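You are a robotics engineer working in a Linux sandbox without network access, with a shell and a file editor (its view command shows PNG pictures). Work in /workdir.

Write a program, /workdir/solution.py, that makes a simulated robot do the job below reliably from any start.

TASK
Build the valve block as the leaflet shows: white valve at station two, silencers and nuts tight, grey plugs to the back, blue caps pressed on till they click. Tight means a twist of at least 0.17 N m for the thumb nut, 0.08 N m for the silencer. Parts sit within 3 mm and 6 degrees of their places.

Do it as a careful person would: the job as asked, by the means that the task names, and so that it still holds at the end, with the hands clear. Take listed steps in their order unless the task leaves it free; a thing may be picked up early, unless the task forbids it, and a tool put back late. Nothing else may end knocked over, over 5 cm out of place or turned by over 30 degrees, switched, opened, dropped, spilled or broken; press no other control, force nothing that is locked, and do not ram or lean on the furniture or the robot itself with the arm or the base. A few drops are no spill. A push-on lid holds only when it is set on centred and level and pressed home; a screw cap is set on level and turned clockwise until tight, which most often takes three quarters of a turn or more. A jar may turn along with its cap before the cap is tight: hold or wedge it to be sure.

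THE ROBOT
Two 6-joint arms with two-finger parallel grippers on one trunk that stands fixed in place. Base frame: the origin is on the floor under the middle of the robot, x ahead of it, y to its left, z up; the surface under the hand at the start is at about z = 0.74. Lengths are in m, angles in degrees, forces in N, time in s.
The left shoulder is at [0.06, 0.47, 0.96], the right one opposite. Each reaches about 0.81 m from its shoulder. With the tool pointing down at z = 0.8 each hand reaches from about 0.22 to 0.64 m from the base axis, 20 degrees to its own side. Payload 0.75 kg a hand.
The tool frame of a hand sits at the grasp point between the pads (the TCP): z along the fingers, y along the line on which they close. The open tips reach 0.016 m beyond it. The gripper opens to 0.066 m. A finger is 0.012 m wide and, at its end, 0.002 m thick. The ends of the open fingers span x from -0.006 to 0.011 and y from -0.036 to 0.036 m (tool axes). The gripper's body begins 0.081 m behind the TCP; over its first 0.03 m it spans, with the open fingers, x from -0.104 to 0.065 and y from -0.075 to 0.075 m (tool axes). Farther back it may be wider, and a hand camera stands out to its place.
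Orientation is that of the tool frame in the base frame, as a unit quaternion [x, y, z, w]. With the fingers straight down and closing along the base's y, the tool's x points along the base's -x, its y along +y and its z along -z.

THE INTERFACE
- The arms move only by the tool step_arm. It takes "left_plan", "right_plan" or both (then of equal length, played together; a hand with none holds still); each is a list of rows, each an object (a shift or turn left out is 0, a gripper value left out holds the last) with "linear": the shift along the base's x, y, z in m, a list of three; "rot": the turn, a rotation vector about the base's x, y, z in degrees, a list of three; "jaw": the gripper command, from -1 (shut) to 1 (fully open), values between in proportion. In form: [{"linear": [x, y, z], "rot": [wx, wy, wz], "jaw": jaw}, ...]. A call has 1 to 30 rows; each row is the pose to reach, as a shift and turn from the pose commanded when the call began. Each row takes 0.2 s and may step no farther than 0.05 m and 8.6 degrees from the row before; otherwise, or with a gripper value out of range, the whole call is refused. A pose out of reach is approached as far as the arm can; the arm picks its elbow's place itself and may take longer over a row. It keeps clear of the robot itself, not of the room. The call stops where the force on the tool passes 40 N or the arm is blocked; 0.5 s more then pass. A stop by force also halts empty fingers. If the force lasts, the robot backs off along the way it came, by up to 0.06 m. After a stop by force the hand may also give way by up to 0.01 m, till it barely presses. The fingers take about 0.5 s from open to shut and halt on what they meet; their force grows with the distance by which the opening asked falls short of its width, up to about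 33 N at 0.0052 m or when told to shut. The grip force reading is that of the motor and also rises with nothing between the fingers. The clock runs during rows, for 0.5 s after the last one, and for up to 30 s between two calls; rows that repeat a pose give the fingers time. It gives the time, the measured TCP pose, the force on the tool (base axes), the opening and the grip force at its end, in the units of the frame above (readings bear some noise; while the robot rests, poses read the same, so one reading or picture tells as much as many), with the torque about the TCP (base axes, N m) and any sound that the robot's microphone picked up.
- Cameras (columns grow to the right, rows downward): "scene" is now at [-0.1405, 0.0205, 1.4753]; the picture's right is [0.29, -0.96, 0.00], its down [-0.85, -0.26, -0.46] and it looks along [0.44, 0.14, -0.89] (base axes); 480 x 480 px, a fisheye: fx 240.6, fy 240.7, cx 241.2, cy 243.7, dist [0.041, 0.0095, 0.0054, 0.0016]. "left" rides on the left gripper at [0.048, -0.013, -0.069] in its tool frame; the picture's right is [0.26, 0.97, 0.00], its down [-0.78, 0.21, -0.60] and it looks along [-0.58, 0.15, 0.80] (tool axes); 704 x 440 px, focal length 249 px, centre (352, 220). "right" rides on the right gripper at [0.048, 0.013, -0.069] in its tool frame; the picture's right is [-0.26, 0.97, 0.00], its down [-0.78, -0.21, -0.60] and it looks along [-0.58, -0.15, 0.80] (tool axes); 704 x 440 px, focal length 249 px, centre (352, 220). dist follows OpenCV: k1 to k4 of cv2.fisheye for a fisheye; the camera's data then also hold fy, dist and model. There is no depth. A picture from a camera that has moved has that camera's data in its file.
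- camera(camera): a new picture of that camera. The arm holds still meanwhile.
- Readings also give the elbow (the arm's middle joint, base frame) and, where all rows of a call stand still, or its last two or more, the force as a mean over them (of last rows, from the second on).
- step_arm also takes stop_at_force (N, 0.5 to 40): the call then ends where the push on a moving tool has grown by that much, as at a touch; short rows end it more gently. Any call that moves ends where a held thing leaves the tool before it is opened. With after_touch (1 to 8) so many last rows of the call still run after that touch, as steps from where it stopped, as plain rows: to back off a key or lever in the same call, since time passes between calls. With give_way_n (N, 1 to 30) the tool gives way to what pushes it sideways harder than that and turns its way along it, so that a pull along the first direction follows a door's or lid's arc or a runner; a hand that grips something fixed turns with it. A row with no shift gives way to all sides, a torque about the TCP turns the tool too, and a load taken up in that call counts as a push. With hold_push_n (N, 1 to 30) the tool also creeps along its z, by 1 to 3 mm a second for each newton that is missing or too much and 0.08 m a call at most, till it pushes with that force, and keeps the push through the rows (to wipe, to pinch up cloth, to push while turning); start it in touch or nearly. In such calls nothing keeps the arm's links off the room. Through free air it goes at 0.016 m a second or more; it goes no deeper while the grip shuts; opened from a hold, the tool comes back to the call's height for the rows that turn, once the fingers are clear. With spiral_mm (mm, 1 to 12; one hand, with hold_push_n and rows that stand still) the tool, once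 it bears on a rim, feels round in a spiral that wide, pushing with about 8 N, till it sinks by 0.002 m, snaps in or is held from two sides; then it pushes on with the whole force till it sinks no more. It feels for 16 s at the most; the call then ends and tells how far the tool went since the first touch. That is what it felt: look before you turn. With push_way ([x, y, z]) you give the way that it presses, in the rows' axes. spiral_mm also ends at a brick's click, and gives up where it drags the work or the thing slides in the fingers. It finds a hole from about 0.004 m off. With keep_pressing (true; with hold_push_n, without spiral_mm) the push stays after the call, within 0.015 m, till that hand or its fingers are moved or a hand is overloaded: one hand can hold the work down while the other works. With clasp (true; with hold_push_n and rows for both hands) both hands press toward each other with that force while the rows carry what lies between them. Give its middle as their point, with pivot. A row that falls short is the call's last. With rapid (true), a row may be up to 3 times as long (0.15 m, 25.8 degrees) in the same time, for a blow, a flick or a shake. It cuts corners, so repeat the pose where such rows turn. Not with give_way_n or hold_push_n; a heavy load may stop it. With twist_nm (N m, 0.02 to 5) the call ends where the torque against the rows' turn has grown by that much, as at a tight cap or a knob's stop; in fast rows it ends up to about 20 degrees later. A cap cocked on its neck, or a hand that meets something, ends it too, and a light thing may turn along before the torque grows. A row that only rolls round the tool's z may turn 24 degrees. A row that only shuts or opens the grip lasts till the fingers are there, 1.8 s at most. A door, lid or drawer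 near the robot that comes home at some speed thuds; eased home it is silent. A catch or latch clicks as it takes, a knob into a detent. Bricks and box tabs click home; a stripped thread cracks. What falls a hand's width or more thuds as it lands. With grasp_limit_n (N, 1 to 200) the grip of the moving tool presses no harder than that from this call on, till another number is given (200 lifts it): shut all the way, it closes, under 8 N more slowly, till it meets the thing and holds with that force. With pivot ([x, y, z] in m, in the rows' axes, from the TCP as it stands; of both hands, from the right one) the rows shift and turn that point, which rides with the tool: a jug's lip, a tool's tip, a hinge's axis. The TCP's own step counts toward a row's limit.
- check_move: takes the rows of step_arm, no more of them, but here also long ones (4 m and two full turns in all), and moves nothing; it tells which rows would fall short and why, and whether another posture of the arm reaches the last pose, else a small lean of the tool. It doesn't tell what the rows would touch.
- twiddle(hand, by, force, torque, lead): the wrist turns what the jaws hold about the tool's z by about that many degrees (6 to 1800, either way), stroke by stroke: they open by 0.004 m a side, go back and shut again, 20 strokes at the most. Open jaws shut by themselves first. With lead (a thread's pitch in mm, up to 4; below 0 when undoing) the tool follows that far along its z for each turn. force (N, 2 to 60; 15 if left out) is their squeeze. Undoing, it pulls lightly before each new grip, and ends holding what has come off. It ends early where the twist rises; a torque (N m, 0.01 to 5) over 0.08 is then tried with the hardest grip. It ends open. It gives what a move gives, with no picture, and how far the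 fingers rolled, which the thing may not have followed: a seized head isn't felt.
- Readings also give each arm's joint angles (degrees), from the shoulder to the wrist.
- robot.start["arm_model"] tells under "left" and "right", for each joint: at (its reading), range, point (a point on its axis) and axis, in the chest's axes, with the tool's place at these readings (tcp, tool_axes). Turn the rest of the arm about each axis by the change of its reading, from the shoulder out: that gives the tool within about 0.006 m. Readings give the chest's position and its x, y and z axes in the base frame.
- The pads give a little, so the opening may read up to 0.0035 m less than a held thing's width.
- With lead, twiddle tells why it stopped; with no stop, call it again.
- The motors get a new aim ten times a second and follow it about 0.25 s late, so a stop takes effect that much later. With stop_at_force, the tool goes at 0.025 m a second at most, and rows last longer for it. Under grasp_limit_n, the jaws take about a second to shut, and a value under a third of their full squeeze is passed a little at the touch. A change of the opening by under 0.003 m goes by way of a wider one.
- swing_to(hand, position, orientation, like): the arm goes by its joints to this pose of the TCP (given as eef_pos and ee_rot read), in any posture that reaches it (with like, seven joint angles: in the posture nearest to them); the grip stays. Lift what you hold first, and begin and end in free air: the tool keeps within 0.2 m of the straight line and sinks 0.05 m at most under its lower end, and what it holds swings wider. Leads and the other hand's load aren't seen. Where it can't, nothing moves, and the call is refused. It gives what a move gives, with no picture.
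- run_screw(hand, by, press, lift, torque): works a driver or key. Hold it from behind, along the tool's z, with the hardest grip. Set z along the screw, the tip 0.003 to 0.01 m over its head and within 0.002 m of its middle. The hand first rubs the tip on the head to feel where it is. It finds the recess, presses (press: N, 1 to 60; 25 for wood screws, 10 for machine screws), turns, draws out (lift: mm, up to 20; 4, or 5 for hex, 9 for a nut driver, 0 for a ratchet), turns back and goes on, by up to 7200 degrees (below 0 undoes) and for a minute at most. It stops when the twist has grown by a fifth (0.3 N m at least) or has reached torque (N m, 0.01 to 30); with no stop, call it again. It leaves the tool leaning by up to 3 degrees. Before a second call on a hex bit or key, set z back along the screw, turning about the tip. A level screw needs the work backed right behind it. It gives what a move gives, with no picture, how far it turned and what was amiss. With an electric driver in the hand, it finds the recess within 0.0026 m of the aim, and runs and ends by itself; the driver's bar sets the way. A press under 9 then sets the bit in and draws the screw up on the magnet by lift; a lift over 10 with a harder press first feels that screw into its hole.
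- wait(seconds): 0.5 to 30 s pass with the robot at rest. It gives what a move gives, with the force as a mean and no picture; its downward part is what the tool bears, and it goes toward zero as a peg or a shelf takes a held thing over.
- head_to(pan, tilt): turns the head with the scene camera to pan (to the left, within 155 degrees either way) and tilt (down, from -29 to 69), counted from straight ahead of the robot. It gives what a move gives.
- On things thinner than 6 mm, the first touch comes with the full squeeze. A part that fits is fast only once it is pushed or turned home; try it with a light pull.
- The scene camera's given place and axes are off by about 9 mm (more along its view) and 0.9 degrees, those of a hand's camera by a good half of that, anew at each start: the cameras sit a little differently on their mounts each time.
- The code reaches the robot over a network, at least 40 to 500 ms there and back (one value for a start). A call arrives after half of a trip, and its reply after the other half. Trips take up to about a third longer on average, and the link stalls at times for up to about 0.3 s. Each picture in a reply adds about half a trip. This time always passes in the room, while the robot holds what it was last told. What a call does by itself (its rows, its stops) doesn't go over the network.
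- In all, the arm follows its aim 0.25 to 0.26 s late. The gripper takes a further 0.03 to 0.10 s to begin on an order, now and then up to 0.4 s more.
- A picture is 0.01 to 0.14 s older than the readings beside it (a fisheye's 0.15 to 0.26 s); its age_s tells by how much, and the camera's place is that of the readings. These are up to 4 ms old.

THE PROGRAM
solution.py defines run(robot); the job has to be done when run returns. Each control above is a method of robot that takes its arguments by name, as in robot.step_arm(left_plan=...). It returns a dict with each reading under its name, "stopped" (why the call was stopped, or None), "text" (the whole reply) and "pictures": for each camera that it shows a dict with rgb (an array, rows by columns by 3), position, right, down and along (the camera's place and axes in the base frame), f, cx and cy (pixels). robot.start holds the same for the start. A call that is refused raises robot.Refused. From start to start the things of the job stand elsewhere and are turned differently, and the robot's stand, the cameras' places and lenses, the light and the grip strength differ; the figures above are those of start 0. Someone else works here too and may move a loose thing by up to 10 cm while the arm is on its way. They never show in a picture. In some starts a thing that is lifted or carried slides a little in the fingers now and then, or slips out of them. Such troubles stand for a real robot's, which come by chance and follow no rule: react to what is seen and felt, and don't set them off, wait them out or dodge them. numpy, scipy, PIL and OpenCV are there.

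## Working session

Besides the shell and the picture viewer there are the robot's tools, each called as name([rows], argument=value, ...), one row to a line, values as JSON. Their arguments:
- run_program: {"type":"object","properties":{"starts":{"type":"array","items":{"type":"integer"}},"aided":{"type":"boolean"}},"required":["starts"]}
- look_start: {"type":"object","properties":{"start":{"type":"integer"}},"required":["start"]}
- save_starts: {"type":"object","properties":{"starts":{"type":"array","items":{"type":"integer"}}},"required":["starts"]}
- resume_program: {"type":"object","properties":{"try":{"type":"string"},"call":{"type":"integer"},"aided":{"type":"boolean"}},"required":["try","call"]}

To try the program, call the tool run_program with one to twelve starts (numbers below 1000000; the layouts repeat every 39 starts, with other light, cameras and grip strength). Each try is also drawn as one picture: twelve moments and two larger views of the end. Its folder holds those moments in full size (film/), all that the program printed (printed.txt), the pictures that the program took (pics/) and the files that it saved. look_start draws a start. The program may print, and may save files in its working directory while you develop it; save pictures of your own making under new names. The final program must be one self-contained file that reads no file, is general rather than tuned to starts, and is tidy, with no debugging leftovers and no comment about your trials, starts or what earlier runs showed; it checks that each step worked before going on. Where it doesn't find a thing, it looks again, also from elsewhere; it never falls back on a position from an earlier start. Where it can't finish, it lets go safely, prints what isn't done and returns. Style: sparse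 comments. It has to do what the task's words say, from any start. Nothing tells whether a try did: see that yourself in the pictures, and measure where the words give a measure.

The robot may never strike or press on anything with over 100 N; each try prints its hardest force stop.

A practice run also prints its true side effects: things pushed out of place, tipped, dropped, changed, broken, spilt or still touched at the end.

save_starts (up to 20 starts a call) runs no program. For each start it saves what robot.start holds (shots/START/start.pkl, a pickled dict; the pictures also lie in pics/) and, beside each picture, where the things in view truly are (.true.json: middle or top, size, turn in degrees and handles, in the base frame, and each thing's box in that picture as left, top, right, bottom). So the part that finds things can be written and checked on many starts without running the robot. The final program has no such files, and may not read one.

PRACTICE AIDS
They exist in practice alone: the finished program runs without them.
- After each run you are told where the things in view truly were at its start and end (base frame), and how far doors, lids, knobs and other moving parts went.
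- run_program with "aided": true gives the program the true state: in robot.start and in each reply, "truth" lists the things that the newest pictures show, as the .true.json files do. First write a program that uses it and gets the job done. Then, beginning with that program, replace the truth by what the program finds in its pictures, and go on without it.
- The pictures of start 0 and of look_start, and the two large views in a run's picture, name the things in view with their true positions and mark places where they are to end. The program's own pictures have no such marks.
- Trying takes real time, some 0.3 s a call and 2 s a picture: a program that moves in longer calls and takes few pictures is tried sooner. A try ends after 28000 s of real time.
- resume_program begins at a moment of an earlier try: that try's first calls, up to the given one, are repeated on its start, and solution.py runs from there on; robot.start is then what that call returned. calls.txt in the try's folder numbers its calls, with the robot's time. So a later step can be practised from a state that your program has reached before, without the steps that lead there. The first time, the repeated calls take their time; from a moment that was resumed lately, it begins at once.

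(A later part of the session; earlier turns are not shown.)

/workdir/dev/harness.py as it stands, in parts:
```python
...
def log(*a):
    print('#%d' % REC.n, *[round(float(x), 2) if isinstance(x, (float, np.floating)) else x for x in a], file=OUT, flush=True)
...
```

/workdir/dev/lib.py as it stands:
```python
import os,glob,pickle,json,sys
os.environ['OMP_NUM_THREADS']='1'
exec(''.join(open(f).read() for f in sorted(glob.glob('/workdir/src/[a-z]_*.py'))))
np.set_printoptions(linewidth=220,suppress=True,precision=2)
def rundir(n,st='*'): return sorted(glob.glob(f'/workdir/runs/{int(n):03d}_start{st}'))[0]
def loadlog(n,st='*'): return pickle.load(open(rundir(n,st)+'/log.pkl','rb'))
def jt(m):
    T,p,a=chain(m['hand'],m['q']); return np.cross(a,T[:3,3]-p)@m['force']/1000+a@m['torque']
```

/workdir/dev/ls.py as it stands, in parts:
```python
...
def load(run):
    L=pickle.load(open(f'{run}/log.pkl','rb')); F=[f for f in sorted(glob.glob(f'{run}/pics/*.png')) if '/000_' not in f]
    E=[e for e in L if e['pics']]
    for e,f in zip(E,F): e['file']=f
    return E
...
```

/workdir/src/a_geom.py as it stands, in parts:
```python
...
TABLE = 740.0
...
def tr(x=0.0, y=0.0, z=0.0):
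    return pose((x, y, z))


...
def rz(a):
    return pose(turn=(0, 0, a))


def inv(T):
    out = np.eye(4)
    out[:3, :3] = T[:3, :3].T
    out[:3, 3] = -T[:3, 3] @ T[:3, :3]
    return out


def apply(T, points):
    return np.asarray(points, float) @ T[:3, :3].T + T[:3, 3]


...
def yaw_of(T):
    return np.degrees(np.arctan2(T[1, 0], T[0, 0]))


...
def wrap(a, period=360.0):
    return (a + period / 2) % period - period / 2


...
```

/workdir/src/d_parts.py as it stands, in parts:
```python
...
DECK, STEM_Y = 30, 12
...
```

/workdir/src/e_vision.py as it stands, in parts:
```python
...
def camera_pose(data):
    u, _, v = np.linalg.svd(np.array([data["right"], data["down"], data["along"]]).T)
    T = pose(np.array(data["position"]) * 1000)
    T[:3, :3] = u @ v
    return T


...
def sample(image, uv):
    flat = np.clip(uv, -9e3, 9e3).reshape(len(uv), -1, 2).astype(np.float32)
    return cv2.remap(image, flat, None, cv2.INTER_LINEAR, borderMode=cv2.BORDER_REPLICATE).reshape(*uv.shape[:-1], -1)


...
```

View /tmp/a.png

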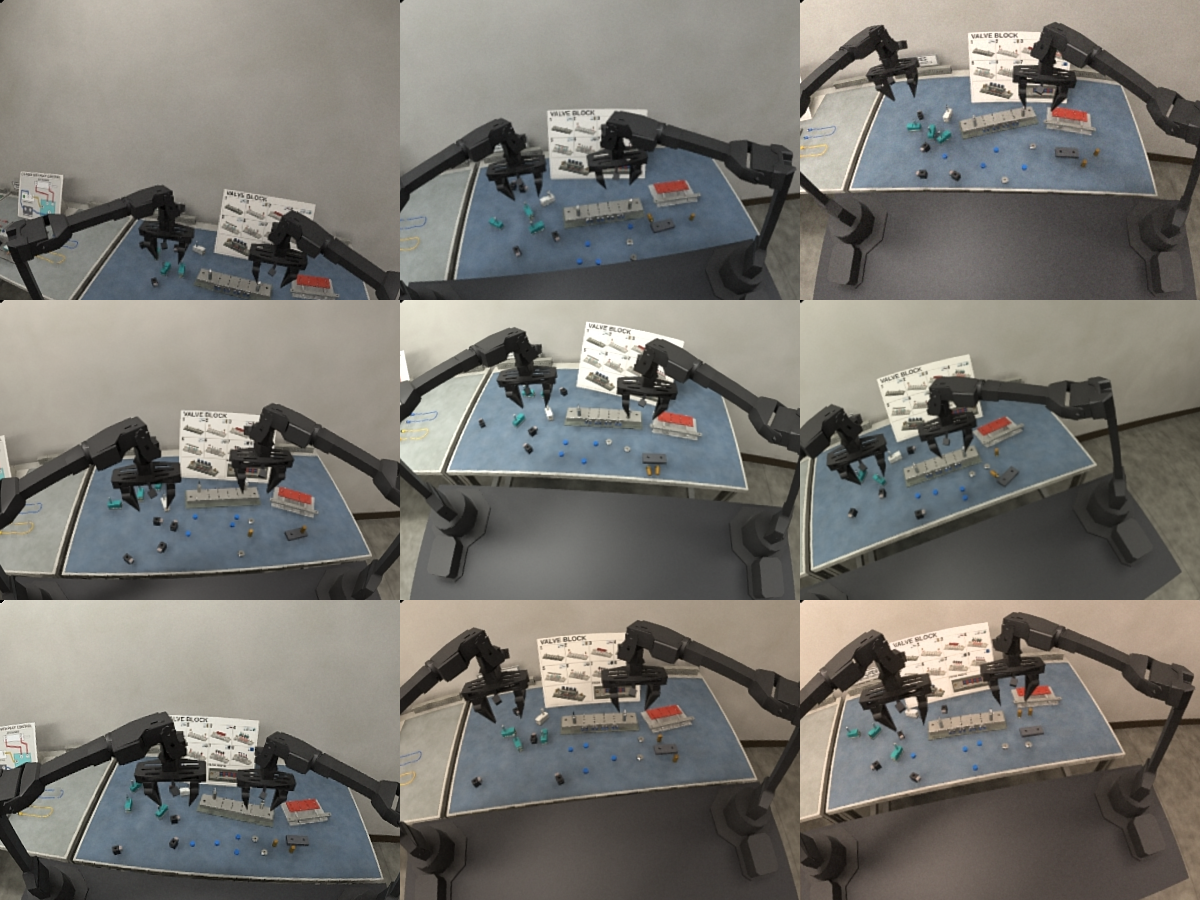

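```bash
cd /workdir && git init -q 2>/dev/null; mv src/h_job.py src/j_job.py; mv src/g_plan.py src/h_plan.py; mv src/f_arm.py src/g_arm.py; rm -rf .git
cat > src/f_find.py <<'EOF'


# ---------------------------------------------------------------- finding things

def tones(rgb, on_table):
    """Each pixel's blueness, greenness and brightness on a log scale, counted from the mat's."""
    r, g, b = np.log(cv2.GaussianBlur(rgb.astype(np.float32), (0, 0), 0.8) + 6).transpose(2, 0, 1)
    image = np.dstack([b - r, g - (r + b) / 2, (r + g + b) / 3])
    seen = sample(image, on_table)[:, 0]
    seen = seen[(seen[:, 0] > 0.05) & (seen[:, 0] < 0.8) & (abs(seen[:, 1]) < 0.15) & (seen[:, 2] > 4)]
    if len(seen) < 20:
        return image - np.float32([0.38, 0, 4.7])
    return image - np.median(seen[seen[:, 0] > np.percentile(seen[:, 0], 85) - 0.12], axis=0)


def scene_pixels(data, points):
    P = apply(inv(camera_pose(data)), points)
    r = np.hypot(P[..., :1], P[..., 1:2]) + 1e-9
    t = np.arctan2(r, P[..., 2:])
    bent = t * np.polyval([*data["dist"][::-1], 1], t * t)
    return P[..., :2] * bent / r * [data["f"], data["fy"]] + [data["cx"], data["cy"]]


def lattice(*axes):
    return np.array(list(itertools.product(*axes)), float)


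def find_in_scene(data):
    """The rough poses of the manifold and the leaflet, each with a score."""
    image = tones(data["rgb"], scene_pixels(data, lattice(range(300, 700, 15), range(-400, 400, 15), [TABLE])))
    mat = np.float32((abs(image[..., 0]) < 0.17) & (abs(image[..., 2]) < 0.6))
    pale = np.float32(image[..., 0] < -0.17) * np.clip((image[..., 2] + 0.6) / 0.4, 0, 1)

    def best_place(*patches):
        places = lattice(range(300, 1000, 20), range(-300, 301, 25), range(-130, -49, 8))
        for _ in range(3):
            scores = np.zeros(len(places))
            for yaw in np.unique(places[:, 2]):
                chosen = places[:, 2] == yaw
                for points, shows in patches:
                    P = apply(tr(z=TABLE) @ rz(yaw), points) + places[chosen, None] * [1, 1, 0]
                    scores[chosen] += sample(shows, scene_pixels(data, P)).mean((1, 2)) / len(patches)
            best = places[np.argsort(-scores)[:1 if len(places) > 5000 else 12]].mean(0)
            places = best + lattice(range(-16, 17, 4), range(-20, 21, 4), range(-5, 6))
        return tr(*best[:2], TABLE) @ rz(best[2]), scores.max()

    along = np.linspace(-1, 1, 15)
    block = np.vstack([lattice(150 * along, [-44], [5]), lattice(143 * along, [-20, 0, 24], [DECK])])
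    around = np.vstack([lattice(150 * along, [-62, 78], [0]), lattice([-172, 172], 45 * along, [0])])
    sheet = np.vstack([lattice(202 * along, [0.36 * z - 96], [z]) for z in (8, 20, 120, 250)])
    before = np.vstack([lattice(200 * along, [-108], [0]), lattice([-224, 224], 30 * along - 70, [0])])
    return best_place((block, pale), (around, mat)), best_place((sheet, pale * (image[..., 2] > 0.2)), (before, mat))
EOF
cd dev; cat > sc.py <<'EOF'
from lib import *
import time
E=[];ims=[]
for i in range(39):
    S=pickle.load(open(f'../shots/{i}/start.pkl','rb')); tt={t['name']:t for f in glob.glob(f'../shots/{i}/pics/*.true.json') for t in json.load(open(f))['things']}
    t0=time.time(); R=find_in_scene(S['pictures']['scene']); row=[i]
    for (T,s),n in zip(R,('valve manifold','leaflet')):
        t=tt.get(n); row+=[*(T[:2,3]-np.array(t['centre'][:2])*1000),wrap(yaw_of(T)-t['yaw'],180),s*100] if t else [0,0,0,s*100]
    E.append(row)
E=np.round(E).astype(int); print(np.hstack([E[:13],E[13:26],E[26:]]),time.time()-t0)
EOF
python sc.py
```

```text
Traceback (most recent call last):
  File "/workdir/dev/sc.py", line 6, in <module>
    t0=time.time(); R=find_in_scene(S['pictures']['scene']); row=[i]
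                      ~~~~~~~~~~~~~^^^^^^^^^^^^^^^^^^^^^^^^
  File "<string>", line 508, in find_in_scene
  File "<string>", line 488, in tones
IndexError: too many indices for array: array is 1-dimensional, but 2 were indexed
```

```bash
cd /workdir/dev; sed -i 's/sample(image, on_table)\[:, 0\]/sample(image, on_table)/' ../src/f_find.py; python sc.py
```

```text
[[  0   8  -8   0  96   0   0   0  80  13   9   1   0  95   0   0   0  74  26  -9  -4  -1  96   0   0   0  74]
 [  1  -5   1  -2  96   0   0   0  71  14   8 -10  -6  78   0   0   0  65  27  -1   1   0  94   0   0   0  79]
 [  2 -14   1   1  96   0   0   0  84  15 -13  19   1  95   0   0   0  65  28  15  21  -1  95   0   0   0  82]
 [  3 -10  18   0  95   0   0   0  77  16  29   2   0  95   0   0   0  79  29   3   6  -1  96   0   0   0  63]
 [  4  14  -6   0  95   0   0   0  68  17  -7  -6  -2  96   0   0   0  69  30  -8  -6   0  95   0   0   0  73]
 [  5  22  15   0  94   0   0   0  79  18  -2   2   1  84   0   0   0  73  31   0 -11   1  95  -6 -17  -2  89]
 [  6  -9   1   1  89   0   0   0  64  19   3   3   1  94   0   0   0  78  32 -16   2  -1  95   0   0   0  91]
 [  7   9  -9   0  92   0   0   0  74  20   5  11   0  92   0   0   0  66  33   6 -11   0  96   0   0   0  76]
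 [  8 -10   2  -1  94   0   0   0  69  21  -6 -12  -1  94   0   0   0  79  34  -8  -7   0  95   0   0   0  78]
 [  9  17  -1  -1  95   0   0   0  77  22   6  -9   0  95   0   0   0  72  35 -30  12   0  94   0   0   0  80]
 [ 10   0  -1   0  96   0   0   0  77  23  17   8   2  94   0   0   0  70  36  12 -11   0  95   0   0   0  66]
 [ 11  15  -3   1  97   0   0   0  68  24  23  -4  -1  93   0   0   0  64  37 -19   9   0  88   0   0   0  62]
 [ 12 -19  -5   0  96   0   0   0  76  25 -17   4   0  87   0   0   0  68  38 -10   3  -1  96   0   0   0  70]] 0.22499418258666992
```

```bash
cd /workdir; wc -l src/* dev/*; cat src/a_geom.py src/b_shape.py src/c_kin.py
```

```text
    88 src/a_geom.py
   101 src/b_shape.py
    40 src/c_kin.py
    90 src/d_parts.py
   159 src/e_vision.py
    52 src/f_find.py
   217 src/g_arm.py
   103 src/h_plan.py
    75 src/j_job.py
    21 dev/arm0.py
    46 dev/c_kin_old.py
  2096 dev/cal1.pkl
    16 dev/cal1.py
    11 dev/cal2.py
    22 dev/cal3.py
    46 dev/cal4.py
    19 dev/cals.pkl
    45 dev/dims.py
    33 dev/ex1.py
     8 dev/ex2.py
   154 dev/ex_common.py
    50 dev/fing.py
   100 dev/fit0.py
    30 dev/fr.py
    25 dev/fr2.py
   107 dev/harness.py
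     6 dev/jac.py
    65 dev/kin0.py
     8 dev/lib.py
     8 dev/ls.py
    23 dev/man.py
     5 dev/mk.sh
    19 dev/mont.py
     5 dev/mv.py
     2 dev/o.sh
    55 dev/parts0.py
    22 dev/reach.py
    14 dev/rec.py
    10 dev/sc.py
    21 dev/show.py
     5 dev/t1.py
    14 dev/top.py
    21 dev/zoom.py
  4057 total
"""Builds the valve block with two arms. Lengths are in mm, angles in degrees."""
import collections
import functools
import itertools

import cv2
import numpy as np
from scipy.optimize import lsq_linear
from scipy.spatial import ConvexHull
from scipy.spatial.transform import Rotation

HANDS = ("left", "right")
TABLE = 740.0
UP = np.array([0.0, 0.0, 1.0])
norm = np.linalg.norm


class Trouble(Exception):
    """A step didn't work."""


# ---------------------------------------------------------------- poses

def pose(shift=(0, 0, 0), turn=(0, 0, 0)):
    T = np.eye(4)
    T[:3, :3] = cv2.Rodrigues(np.radians(np.asarray(turn, float)))[0]
    T[:3, 3] = shift
    return T


def tr(x=0.0, y=0.0, z=0.0):
    return pose((x, y, z))


def rx(a):
    return pose(turn=(a, 0, 0))


def ry(a):
    return pose(turn=(0, a, 0))


def rz(a):
    return pose(turn=(0, 0, a))


def inv(T):
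    out = np.eye(4)
    out[:3, :3] = T[:3, :3].T
    out[:3, 3] = -T[:3, 3] @ T[:3, :3]
    return out


def apply(T, points):
    return np.asarray(points, float) @ T[:3, :3].T + T[:3, 3]


def turned_about(T, yaw):
    return pose(T[:3, 3], (0, 0, yaw)) @ pose(-T[:3, 3]) @ T


def turn_of(T):
    return Rotation.from_matrix(T[:3, :3]).as_rotvec(degrees=True)


def twist_of(T):
    return np.r_[T[:3, 3], turn_of(T)]


def yaw_of(T):
    return np.degrees(np.arctan2(T[1, 0], T[0, 0]))


def tilt_of(T):
    return np.degrees(np.arccos(np.clip(T[2, 2], -1, 1)))


def wrap(a, period=360.0):
    return (a + period / 2) % period - period / 2


def unit(v):
    v = np.asarray(v, float)
    return v / np.maximum(norm(v, axis=-1, keepdims=True), 1e-9)


DOWN = ry(180)


# ---------------------------------------------------------------- shapes

class Shape:
    """Convex solids, with points on their edges and coloured points on their faces."""

    def __init__(self, spacing=2.0):
        self.spacing = spacing
        self.hulls, self.corners, self.barrels = [], [], []
        self.edges = np.zeros((0, 14))  # point, tangent, two face normals, polarity, weight
        self.skin, self.colours = np.zeros((0, 7)), np.zeros(0, str)  # point, normal, area

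    def solid(self, corners):
        corners = np.asarray(corners, float)
        self.corners.append(corners)
        self.hulls.append(np.unique(ConvexHull(corners).equations.round(5), axis=0))
        return self

    def edge(self, points, tangent, one, other, polarity=0, weight=1.0):
        columns = [np.broadcast_to(c, points.shape) for c in (points, unit(tangent), one, other)]
        columns.append(np.tile([polarity, weight], (len(points), 1)))
        if weight:
            self.edges = np.vstack([self.edges, np.hstack(columns)])
        return self

    def paint(self, points, normal, area, colour):
        if colour:
            rows = np.c_[points, np.broadcast_to(normal, points.shape), np.full(len(points), area / len(points))]
            self.skin = np.vstack([self.skin, rows])
            self.colours = np.r_[self.colours, [colour] * len(points)]

    def steps(self, length, least=2):
        n = max(least, round(length / self.spacing))
        return (np.arange(n)[:, None] + 0.5) / n

    def line(self, a, b, one, other, polarity=0, weight=1.0):
        a, b = np.asarray(a, float), np.asarray(b, float)
        return self.edge(a + self.steps(norm(b - a)) * (b - a), b - a, one, other, polarity, weight)

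    def patch(self, corner, u, v, colour):
        grid = [corner + s * u + t * v for s in self.steps(norm(u) / 2.5, 1) for t in self.steps(norm(v) / 2.5, 1)]
        self.paint(np.array(grid), unit(np.cross(u, v)), norm(np.cross(u, v)), colour)

    def box(self, xs, ys, zs, colour, top=1.0, sides=1.0, foot=0.5):
        ring = np.array([[xs[i], ys[j], zs[0]] for i, j in ((0, 0), (1, 0), (1, 1), (0, 1))], float)
        rise = UP * (zs[1] - zs[0])
        out = unit(np.cross(np.roll(ring, -1, 0) - ring, UP))
        for i, (a, b) in enumerate(zip(ring, np.roll(ring, -1, 0))):
            self.line(a + rise, b + rise, UP, out[i], 0, top)
            self.line(a, b, -UP, out[i], 0, foot)
            self.line(a, a + rise, out[i - 1], out[i], 0, sides)
            self.patch(a, b - a, rise, colour)
        self.patch(ring[0] + rise, ring[1] - ring[0], ring[3] - ring[0], colour)
        return self.solid(np.vstack([ring, ring + rise]))

    def spokes(self, radius):
        a = 2 * np.pi * self.steps(2 * np.pi * radius, 12)
        return np.hstack([np.cos(a), np.sin(a), 0 * a])

    def hole(self, centre, radius, polarity=1, weight=1.0, face=UP):
        out = self.spokes(radius)
        return self.edge(centre + radius * out, np.cross(face, out), face, face, polarity, weight)

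    def barrel(self, xy, radius, zs, colour, top=1.0, sides=1.0, foot=0.5):
        out = self.spokes(radius)
        low, high = (np.r_[xy, z] + radius * out for z in zs)
        self.edge(high, np.cross(UP, out), UP, out, 0, top)
        self.edge(low, np.cross(UP, out), -UP, out, 0, foot)
        if sides:
            self.barrels.append((np.array(xy, float), radius, zs[0] + self.steps(zs[1] - zs[0]) * (zs[1] - zs[0]), sides))
        levels = self.steps((zs[1] - zs[0]) / 2.5, 1)
        for t in levels:
            self.paint((low + t * (high - low))[::2], out[::2], 6.3 * radius * (zs[1] - zs[0]) / len(levels), colour)
        self.paint((high - 0.35 * radius * out)[::2], UP, 3.1 * radius ** 2, colour)
        a = np.radians(np.arange(0, 360, 30))
        return self.solid([[xy[0] + radius * np.cos(t), xy[1] + radius * np.sin(t), z] for t in a for z in zs])

    def hides(self, eye, points, margin=-0.3):
        """Which points lie behind one of the solids as seen from the eye."""
        hidden = np.zeros(len(points), bool)
        for planes in self.hulls:
            start = planes[:, :3] @ eye + planes[:, 3] - margin
            slope = (points - eye) @ planes[:, :3].T
            t = -start / np.where(np.abs(slope) < 1e-9, 1e-9, slope)
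            hidden |= np.where(slope < 0, t, 0).max(1) < np.where(slope >= 0, t, 1).min(1)
        return hidden

    def outline(self, eye):
        """The edge points that the eye sees, with the silhouettes of the round solids."""
        sight = unit(eye - self.edges[:, :3])
        facing = np.maximum((sight * self.edges[:, 6:9]).sum(1), (sight * self.edges[:, 9:12]).sum(1))
        rows = [self.edges[facing > 0.05]]
        for xy, radius, heights, weight in self.barrels:
            d = eye[:2] - xy
            if norm(d) > 1.2 * radius:
                for a in np.arctan2(d[1], d[0]) + np.array([-1, 1]) * np.arccos(radius / norm(d)):
                    row = np.r_[xy + radius * np.array([np.cos(a), np.sin(a)]), 0, UP, UP, UP, 0, weight]
                    rows.append(row + heights * np.eye(14)[2])
        rows = np.vstack(rows)
        return rows[~self.hides(eye, rows[:, :3])]


# ---------------------------------------------------------------- kinematics

SHOULDER = {"left": np.array([60.0, 470.0, 960.0]), "right": np.array([60.0, -470.0, 960.0])}
UPPER_ARM, FOREARM, HAND, CRANK = 305.9, 300.0, 199.8, 11.27
JOINT_LOW = np.array([-170, -100, 17, -170, 8, -172])
JOINT_HIGH = np.array([170, 68, 170, 170, 123, 172])


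def chain(hand, q):
    """The tool's pose, and a point and the direction of each joint's axis."""
    T, points, axes = pose(SHOULDER[hand]), [], []
    for angle, k, length in zip(q + np.array([0, CRANK, -CRANK, 0, 0, 0]), (2, 1, 1, 2, 1, 2),
                                (0, UPPER_ARM, FOREARM, 0, HAND, 0)):
        points.append(T[:3, 3])
        axes.append(T[:3, k])
        T = T @ (rz(angle) if k == 2 else ry(angle)) @ tr(z=length)
    return T, np.array(points), np.array(axes)


def forward(hand, q):
    return chain(hand, q)[0]


def backward(hand, T):
    """Joint angles for a pose; the elbow comes out straight where it is too far."""
    w = T[:3, 3] - HAND * T[:3, 2] - SHOULDER[hand]
    d = np.clip(norm(w), 50, UPPER_ARM + FOREARM - 1e-6)
    waist = np.degrees(np.arctan2(w[1], w[0]))
    bend = np.degrees(np.arccos((d * d - UPPER_ARM ** 2 - FOREARM ** 2) / (2 * UPPER_ARM * FOREARM)))
    rise = np.arccos((d * d + UPPER_ARM ** 2 - FOREARM ** 2) / (2 * d * UPPER_ARM))
    lift = np.degrees(np.arctan2(np.hypot(w[0], w[1]), w[2]) - rise)
    M = (rz(waist) @ ry(lift + bend))[:3, :3].T @ T[:3, :3]
    wrist = np.arctan2(M[1, 2], M[0, 2]), np.arccos(np.clip(M[2, 2], -1, 1)), np.arctan2(M[2, 1], -M[2, 0])
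    return np.r_[waist, lift - CRANK, bend + CRANK, np.degrees(wrist)]


def within_range(q):
    return bool(np.all(q > JOINT_LOW) and np.all(q < JOINT_HIGH))
```

```bash
cd /workdir; cat src/d_parts.py src/e_vision.py src/f_find.py
```

```text
# ---------------------------------------------------------------- the parts

STATIONS = (-60, -20, 20, 60)
PORTS = ((-134, 8), (134, 8))
STUDS = ((-98, -16), (98, -16))
DECK, STEM_Y = 30, 12


def manifold_shape():
    s = Shape(4.0).box((-157.8, 157.8), (-49.8, 49.8), (0, 6), "plate", sides=0)
    s.box((-149.8, 149.8), (-29.8, 29.8), (6, DECK), "steel")
    s.solid(list(itertools.product((-73, 73), (-46, -30), (9, 19))))
    s.spacing = 1.5
    for x in STATIONS:
        for y in (-10, 0, 10):
            s.hole((x, y, DECK), 2.5)
        for y in (-20, 20):
            s.barrel((x, y), 2.4, (DECK, 39.3), None, 0.3, 0.3, 0.3)
    for port, stud in zip(PORTS, STUDS):
        s.hole((*port, DECK), 4.9)
        s.barrel(stud, 6.8, (DECK, 69), None, 0.2, 0.2, 0.2).barrel(stud, 2.8, (69, 90.6), None)
    return s


def silencer_shape():
    s = Shape(1.5).barrel((0, 0), 4.7, (0, 7), "brass", top=0).barrel((0, 0), 9, (7, 12), "brass", 0.1, 0.1, 0.1)
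    return s.barrel((0, 0), 8.05, (12, 36), "brass").hole((0, 0, 38), 6.5, 0)


def seal_shape():
    s = Shape(3.0).box((-76, 76), (-28, 28), (0, 4), "red", sides=0)
    s.spacing = 1.5
    for x, y in itertools.product(STATIONS, range(-20, 21, 10)):
        s.hole((x, y, 4), 2.55, 0)
    return s


def valve_shape(colour):
    s = Shape().box((-10.9, 10.9), (-27.8, 27.8), (0, 9.7), "steel", top=0.6)
    s.box((-10.85, 10.85), (-27.7, 27.7), (9.7, 31.1), colour, foot=0)
    s.box((-10.6, 10.6), (-27.6, -3), (31.8, 34.5), colour, sides=0, foot=0.2)
    s.spacing = 1.3
    return s.barrel((0, STEM_Y), 4.4, (32, 63.4), None, sides=0.5, foot=0.2).hole((0, STEM_Y, 65), 3.5, 0, 0.5)


def bar_shape():
    s = Shape(3.0).box((-107.9, 107.9), (-7.9, 7.9), (0, 10), "steel")
    s.spacing = 1.0
    return s.hole((-98, 0, 10), 3.45, 0).hole((98, 0, 10), 3.45, 0)


def nut_shape():
    s = Shape(1.5).barrel((0, 0), 11.65, (1, 12.6), "steel", 0.3, 0.6, 0.3).hole((0, 0, 14), 10.7, 0)
    s.spacing = 0.7
    return s.hole((0, 0, 14), 3.15)


def coil_shape():
    s = Shape().box((-11, 11), (-13, 13), (0, 27.8), "black").box((-8, 8), (13, 24.2), (9.2, 23.8), "grey")
    s.spacing = 1.2
    return s.hole((0, 0, 27.8), 4.85).barrel((0, 19.1), 2.2, (23.8, 25.5), "orange", 0.5, 0, 0)


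def cap_shape():
    return Shape(1.5).barrel((0, 0), 8.9, (0.5, 11.2), "blue", top=0.5).hole((0, 0, 12), 8.35, 0)


SHAPES = {"manifold": manifold_shape(), "silencer": silencer_shape(), "seal": seal_shape(),
          "valve": valve_shape("teal"), "white valve": valve_shape("white"), "bar": bar_shape(),
          "nut": nut_shape(), "coil": coil_shape(), "cap": cap_shape()}
ROUND = ("silencer", "nut", "cap")

# The leaflet's steps: each part and its seat in the manifold's frame.
STEPS = ([("silencer", tr(*xy, 23)) for xy in PORTS]
         + [("seal", tr(z=DECK))]
         + [("white valve" if x == STATIONS[1] else "valve", tr(x, 0, 34)) for x in STATIONS]
         + [("bar", tr(0, -16, 69))]
         + [("nut", tr(*xy, 79)) for xy in STUDS]
         + [("coil", tr(x, STEM_Y, 66)) for x in STATIONS]
         + [("cap", tr(x, STEM_Y, 94)) for x in STATIONS])
# How far over its seat a part first meets its pin, stud or port.
LEAD_IN = {"silencer": 7, "seal": 10, "valve": 6, "white valve": 6, "bar": 22, "nut": 12, "coil": 33, "cap": 5}


class Thing:
    def __init__(self, kind, T):
        self.kind, self.shape, self.T = kind, SHAPES[kind], T
        self.seat = None


# ---------------------------------------------------------------- hand cameras

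FOCAL, CENTRE, FRAME = 249.0, np.array([351.5, 219.5]), np.array([704, 440])
EDGE_NOISE = 1.8
Fit = collections.namedtuple("Fit", "T quality seen information")


def camera_pose(data):
    u, _, v = np.linalg.svd(np.array([data["right"], data["down"], data["along"]]).T)
    T = pose(np.array(data["position"]) * 1000)
    T[:3, :3] = u @ v
    return T


def project(P):
    return FOCAL * P[..., :2] / np.maximum(P[..., 2:], 1) + CENTRE


def sample(image, uv):
    flat = np.clip(uv, -9e3, 9e3).reshape(len(uv), -1, 2).astype(np.float32)
    return cv2.remap(image, flat, None, cv2.INTER_LINEAR, borderMode=cv2.BORDER_REPLICATE).reshape(*uv.shape[:-1], -1)


def spread(*sigmas):
    return np.diag(np.square(np.array(sigmas, float)))


@functools.lru_cache(None)
def fingers(width):
    s = Shape()
    for side in (-1, 1):
        def inner(x, z):
            return np.array([x, side * (width / 2 + 0.102 * (16 - z)), z])

        def outer(x, z):
            return np.array([x, side * (width / 2 + 2.42 + 0.433 * (16 - z)), z])

        face = np.array([0.0, -side, 0.0])
        s.line(inner(6.7, 16), inner(-1, 16), face, -UP, 0, 2)
        s.line(inner(-2.67, 14), inner(-22.32, -40), face, -UP).line(outer(8.09, 14), outer(15.03, -20), face, -UP)
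        s.line(inner(-0.3, -7.17), inner(-17.25, -53.68), face, face, 0, 0.5)
        s.line(inner(2.53, -5.9), inner(9.67, -41.69), face, face, 0, 0.5)
        s.solid([f(x, z) for f in (inner, outer) for x, z in ((7.7, 16), (-2, 16), (19, -39), (-22, -39))])
        knuckle = ((19, -38), (24, -43), (26, -50), (24, -57), (-22, -39), (-30, -60), (21, -81), (-30, -81))
        s.solid([[x, side * (width / 2 + y), z] for y in (5.6, 28) for x, z in knuckle])
    return s


class Picture:
    """A hand camera's picture, with the camera's pose and a mask over the fingers."""

    def __init__(self, rgb, camera):
        self.rgb, self.camera = rgb, camera
        self.image = cv2.GaussianBlur(np.sqrt(rgb.astype(np.float32) + 8) * 16, (0, 0), 0.7)
        self.mask = np.full(rgb.shape[:2], 255, np.uint8)
        self.mask[4:-4, 4:-4] = 0

    def pixels(self, points):
        return project(apply(inv(self.camera), points))

    def silhouette(self, shape, T, grow=0):
        mask = np.zeros_like(self.mask)
        for corners in shape.corners:
            P = apply(inv(self.camera) @ T, corners)
            if P[:, 2].max() > 5:
                cv2.fillConvexPoly(mask, cv2.convexHull(project(P).round().astype(np.int32)), 255)
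        return cv2.dilate(mask, np.ones((2 * grow + 1,) * 2, np.uint8))

    def cover(self, shape, T):
        self.mask |= self.silhouette(shape, T, 3)

    def free(self, uv):
        return sample(self.mask, uv)[..., 0] == 0

    def outline(self, shape, T, others=()):
        eye = self.camera[:3, 3]
        edges = shape.outline(apply(inv(T), eye))
        for other in others:
            edges = edges[~other.shape.hides(apply(inv(other.T), eye), apply(inv(other.T) @ T, edges[:, :3]))]
        return edges

    def rays(self, T, edges):
        """Edge points in the camera's frame, their pixels, and their directions along and across."""
        T = inv(self.camera) @ T
        P = apply(T, edges[:, :3])
        uv = project(P)
        along = unit(project(P + 0.1 * edges[:, 3:6] @ T[:3, :3].T) - uv)
        return P, uv, along, along[:, ::-1] * [-1, 1]

    def nearest_edges(self, uv, along, across, polarity, radius):
        """The offset and the contrast of the best edge across each point."""
        s = np.arange(-radius - 2, radius + 2.01, 0.5)
        strip = s[:, None, None] * across[:, None, None] + np.array([[-1.0], [0], [1]]) * along[:, None, None]
        profile = sample(self.image, uv[:, None, None] + strip).mean(2)
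        step = profile[:, 2:] - profile[:, :-2]
        size = np.where(step.sum(2) * polarity[:, None] < 0, 0, norm(step, axis=2) / 1.73)
        peak = (size[:, 1:-1] >= size[:, :-2]) & (size[:, 1:-1] > size[:, 2:])
        k = (peak * np.sqrt(size[:, 1:-1]) * np.exp(-0.5 * (s[2:-2] / (0.8 * radius)) ** 2)).argmax(1)
        i = np.arange(len(k))
        a, b, c = size[i, k], size[i, k + 1], size[i, k + 2]
        return s[k + 2] + 0.25 * (a - c) / np.minimum(a - 2 * b + c, -1e-6) * peak[i, k], b * peak[i, k]

    def fit(self, shape, T, cov, radii=(6, 4, 3, 2, 2), others=(), start=None):
        """Moves the shape till its edges lie on those of the picture; T and cov are the prior."""
        prior, stiffness = T, np.linalg.inv(cov)
        T = T if start is None else start
        for n, radius in enumerate(radii):
            if n % 2 == 0:
                edges = self.outline(shape, T, others)
                edges = edges[self.free(self.rays(T, edges)[1])] if len(edges) else edges
            if len(edges) < 10:
                return Fit(prior, 0.0, 0.0, np.zeros((6, 6)))
            P, uv, along, across = self.rays(T, edges)
            offset, contrast = self.nearest_edges(uv, along, across, edges[:, 12], radius)
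            weight = np.clip((contrast - 1.5) / 5, 0, 1) * edges[:, 13]
            g = (np.c_[across * FOCAL, -((uv - CENTRE) * across).sum(1)] / P[:, 2:]) @ (inv(self.camera) @ T)[:3, :3]
            J = np.c_[g, np.radians(np.cross(edges[:, :3], g))]
            x, pull = np.zeros(6), stiffness @ twist_of(inv(prior) @ T)
            for scale in (0.6, 0.6, 0.3, 0.3, 0.3):
                w = weight / (1 + ((offset - J @ x) / (radius * scale)) ** 2) ** 2 / EDGE_NOISE ** 2
                x = np.linalg.solve(J.T * w @ J + stiffness, J.T @ (w * offset) - pull)
            T = T @ pose(x[:3], x[3:])
        seen = edges[:, 13].sum()
        return Fit(T, (weight * (abs(offset - J @ x) < 0.8)).sum() / (seen + 3), seen, J.T * w @ J)

    def search(self, shape, T, span, step, yaws, others=(), keep=4):
        """The poses on a level grid round T whose outlines lie best on edges."""
        image = cv2.GaussianBlur(self.image, (0, 0), 1.5)
        line = np.arange(-span, span + 0.1, step)
        grid = np.array(list(itertools.product(line, line, [0.0])))
        found = []
        for yaw in yaws:
            turned = turned_about(T, yaw)
            edges = self.outline(shape, turned, others)
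            edges = edges[::1 + len(edges) // 200]
            if len(edges):
                P, _, along, across = self.rays(turned, edges)
                uv = project(P + (grid @ self.camera[:3, :3])[:, None])
                over, beside = (sample(image, uv + 2 * d) - sample(image, uv - 2 * d) for d in (across, along))
                support = norm(over, axis=2) * (over.sum(2) * edges[:, 12] >= 0) - norm(beside, axis=2)
                weight = self.free(uv) * edges[:, 13]
                score = (np.clip(support / 25, 0, 1) * weight).sum(1) / (weight.sum(1) + 15)
                found += [(score[k], pose(grid[k]) @ turned) for k in np.argsort(-score)[:2]]
        return [T for _, T in sorted(found, key=lambda f: -f[0])[:keep]]


def find_mount(rgb, given, width):
    """The camera's true pose on the tool, from where the open fingers show."""
    picture, shape = Picture(rgb, given), fingers(round(width))
    P, _, _, across = picture.rays(np.eye(4), shape.edges[shape.edges[:, 13] >= 1])
    line = np.arange(-12, 12.1, 1.5)
    grid = np.array(list(itertools.product(line, line, np.arange(-20, 20.1, 2))), np.float32)
    uv = project(P + grid[:, None])
    grey = cv2.GaussianBlur(np.minimum(picture.image.mean(2), 170), (0, 0), 2)
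    score = np.minimum(abs(sample(grey, uv + 3 * across) - sample(grey, uv - 3 * across)), 25).mean((1, 2))
    start = pose(given[:3, :3] @ grid[score.argmax()])
    return tr(x=0.27) @ inv(picture.fit(shape, start, spread(5, 5, 5, 0.5, 0.5, 0.5)).T) @ given


# ---------------------------------------------------------------- finding things

def tones(rgb, on_table):
    """Each pixel's blueness, greenness and brightness on a log scale, counted from the mat's."""
    r, g, b = np.log(cv2.GaussianBlur(rgb.astype(np.float32), (0, 0), 0.8) + 6).transpose(2, 0, 1)
    image = np.dstack([b - r, g - (r + b) / 2, (r + g + b) / 3])
    seen = sample(image, on_table)
    seen = seen[(seen[:, 0] > 0.05) & (seen[:, 0] < 0.8) & (abs(seen[:, 1]) < 0.15) & (seen[:, 2] > 4)]
    if len(seen) < 20:
        return image - np.float32([0.38, 0, 4.7])
    return image - np.median(seen[seen[:, 0] > np.percentile(seen[:, 0], 85) - 0.12], axis=0)


def scene_pixels(data, points):
    P = apply(inv(camera_pose(data)), points)
    r = np.hypot(P[..., :1], P[..., 1:2]) + 1e-9
    t = np.arctan2(r, P[..., 2:])
    bent = t * np.polyval([*data["dist"][::-1], 1], t * t)
    return P[..., :2] * bent / r * [data["f"], data["fy"]] + [data["cx"], data["cy"]]


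def lattice(*axes):
    return np.array(list(itertools.product(*axes)), float)


def find_in_scene(data):
    """The rough poses of the manifold and the leaflet, each with a score."""
    image = tones(data["rgb"], scene_pixels(data, lattice(range(300, 700, 15), range(-400, 400, 15), [TABLE])))
    mat = np.float32((abs(image[..., 0]) < 0.17) & (abs(image[..., 2]) < 0.6))
    pale = np.float32(image[..., 0] < -0.17) * np.clip((image[..., 2] + 0.6) / 0.4, 0, 1)

    def best_place(*patches):
        places = lattice(range(300, 1000, 20), range(-300, 301, 25), range(-130, -49, 8))
        for _ in range(3):
            scores = np.zeros(len(places))
            for yaw in np.unique(places[:, 2]):
                chosen = places[:, 2] == yaw
                for points, shows in patches:
                    P = apply(tr(z=TABLE) @ rz(yaw), points) + places[chosen, None] * [1, 1, 0]
                    scores[chosen] += sample(shows, scene_pixels(data, P)).mean((1, 2)) / len(patches)
            best = places[np.argsort(-scores)[:1 if len(places) > 5000 else 12]].mean(0)
            places = best + lattice(range(-16, 17, 4), range(-20, 21, 4), range(-5, 6))
        return tr(*best[:2], TABLE) @ rz(best[2]), scores.max()

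    along = np.linspace(-1, 1, 15)
    block = np.vstack([lattice(150 * along, [-44], [5]), lattice(143 * along, [-20, 0, 24], [DECK])])
    around = np.vstack([lattice(150 * along, [-62, 78], [0]), lattice([-172, 172], 45 * along, [0])])
    sheet = np.vstack([lattice(202 * along, [0.36 * z - 96], [z]) for z in (8, 20, 120, 250)])
    before = np.vstack([lattice(200 * along, [-108], [0]), lattice([-224, 224], 30 * along - 70, [0])])
    return best_place((block, pale), (around, mat)), best_place((sheet, pale * (image[..., 2] > 0.2)), (before, mat))
```

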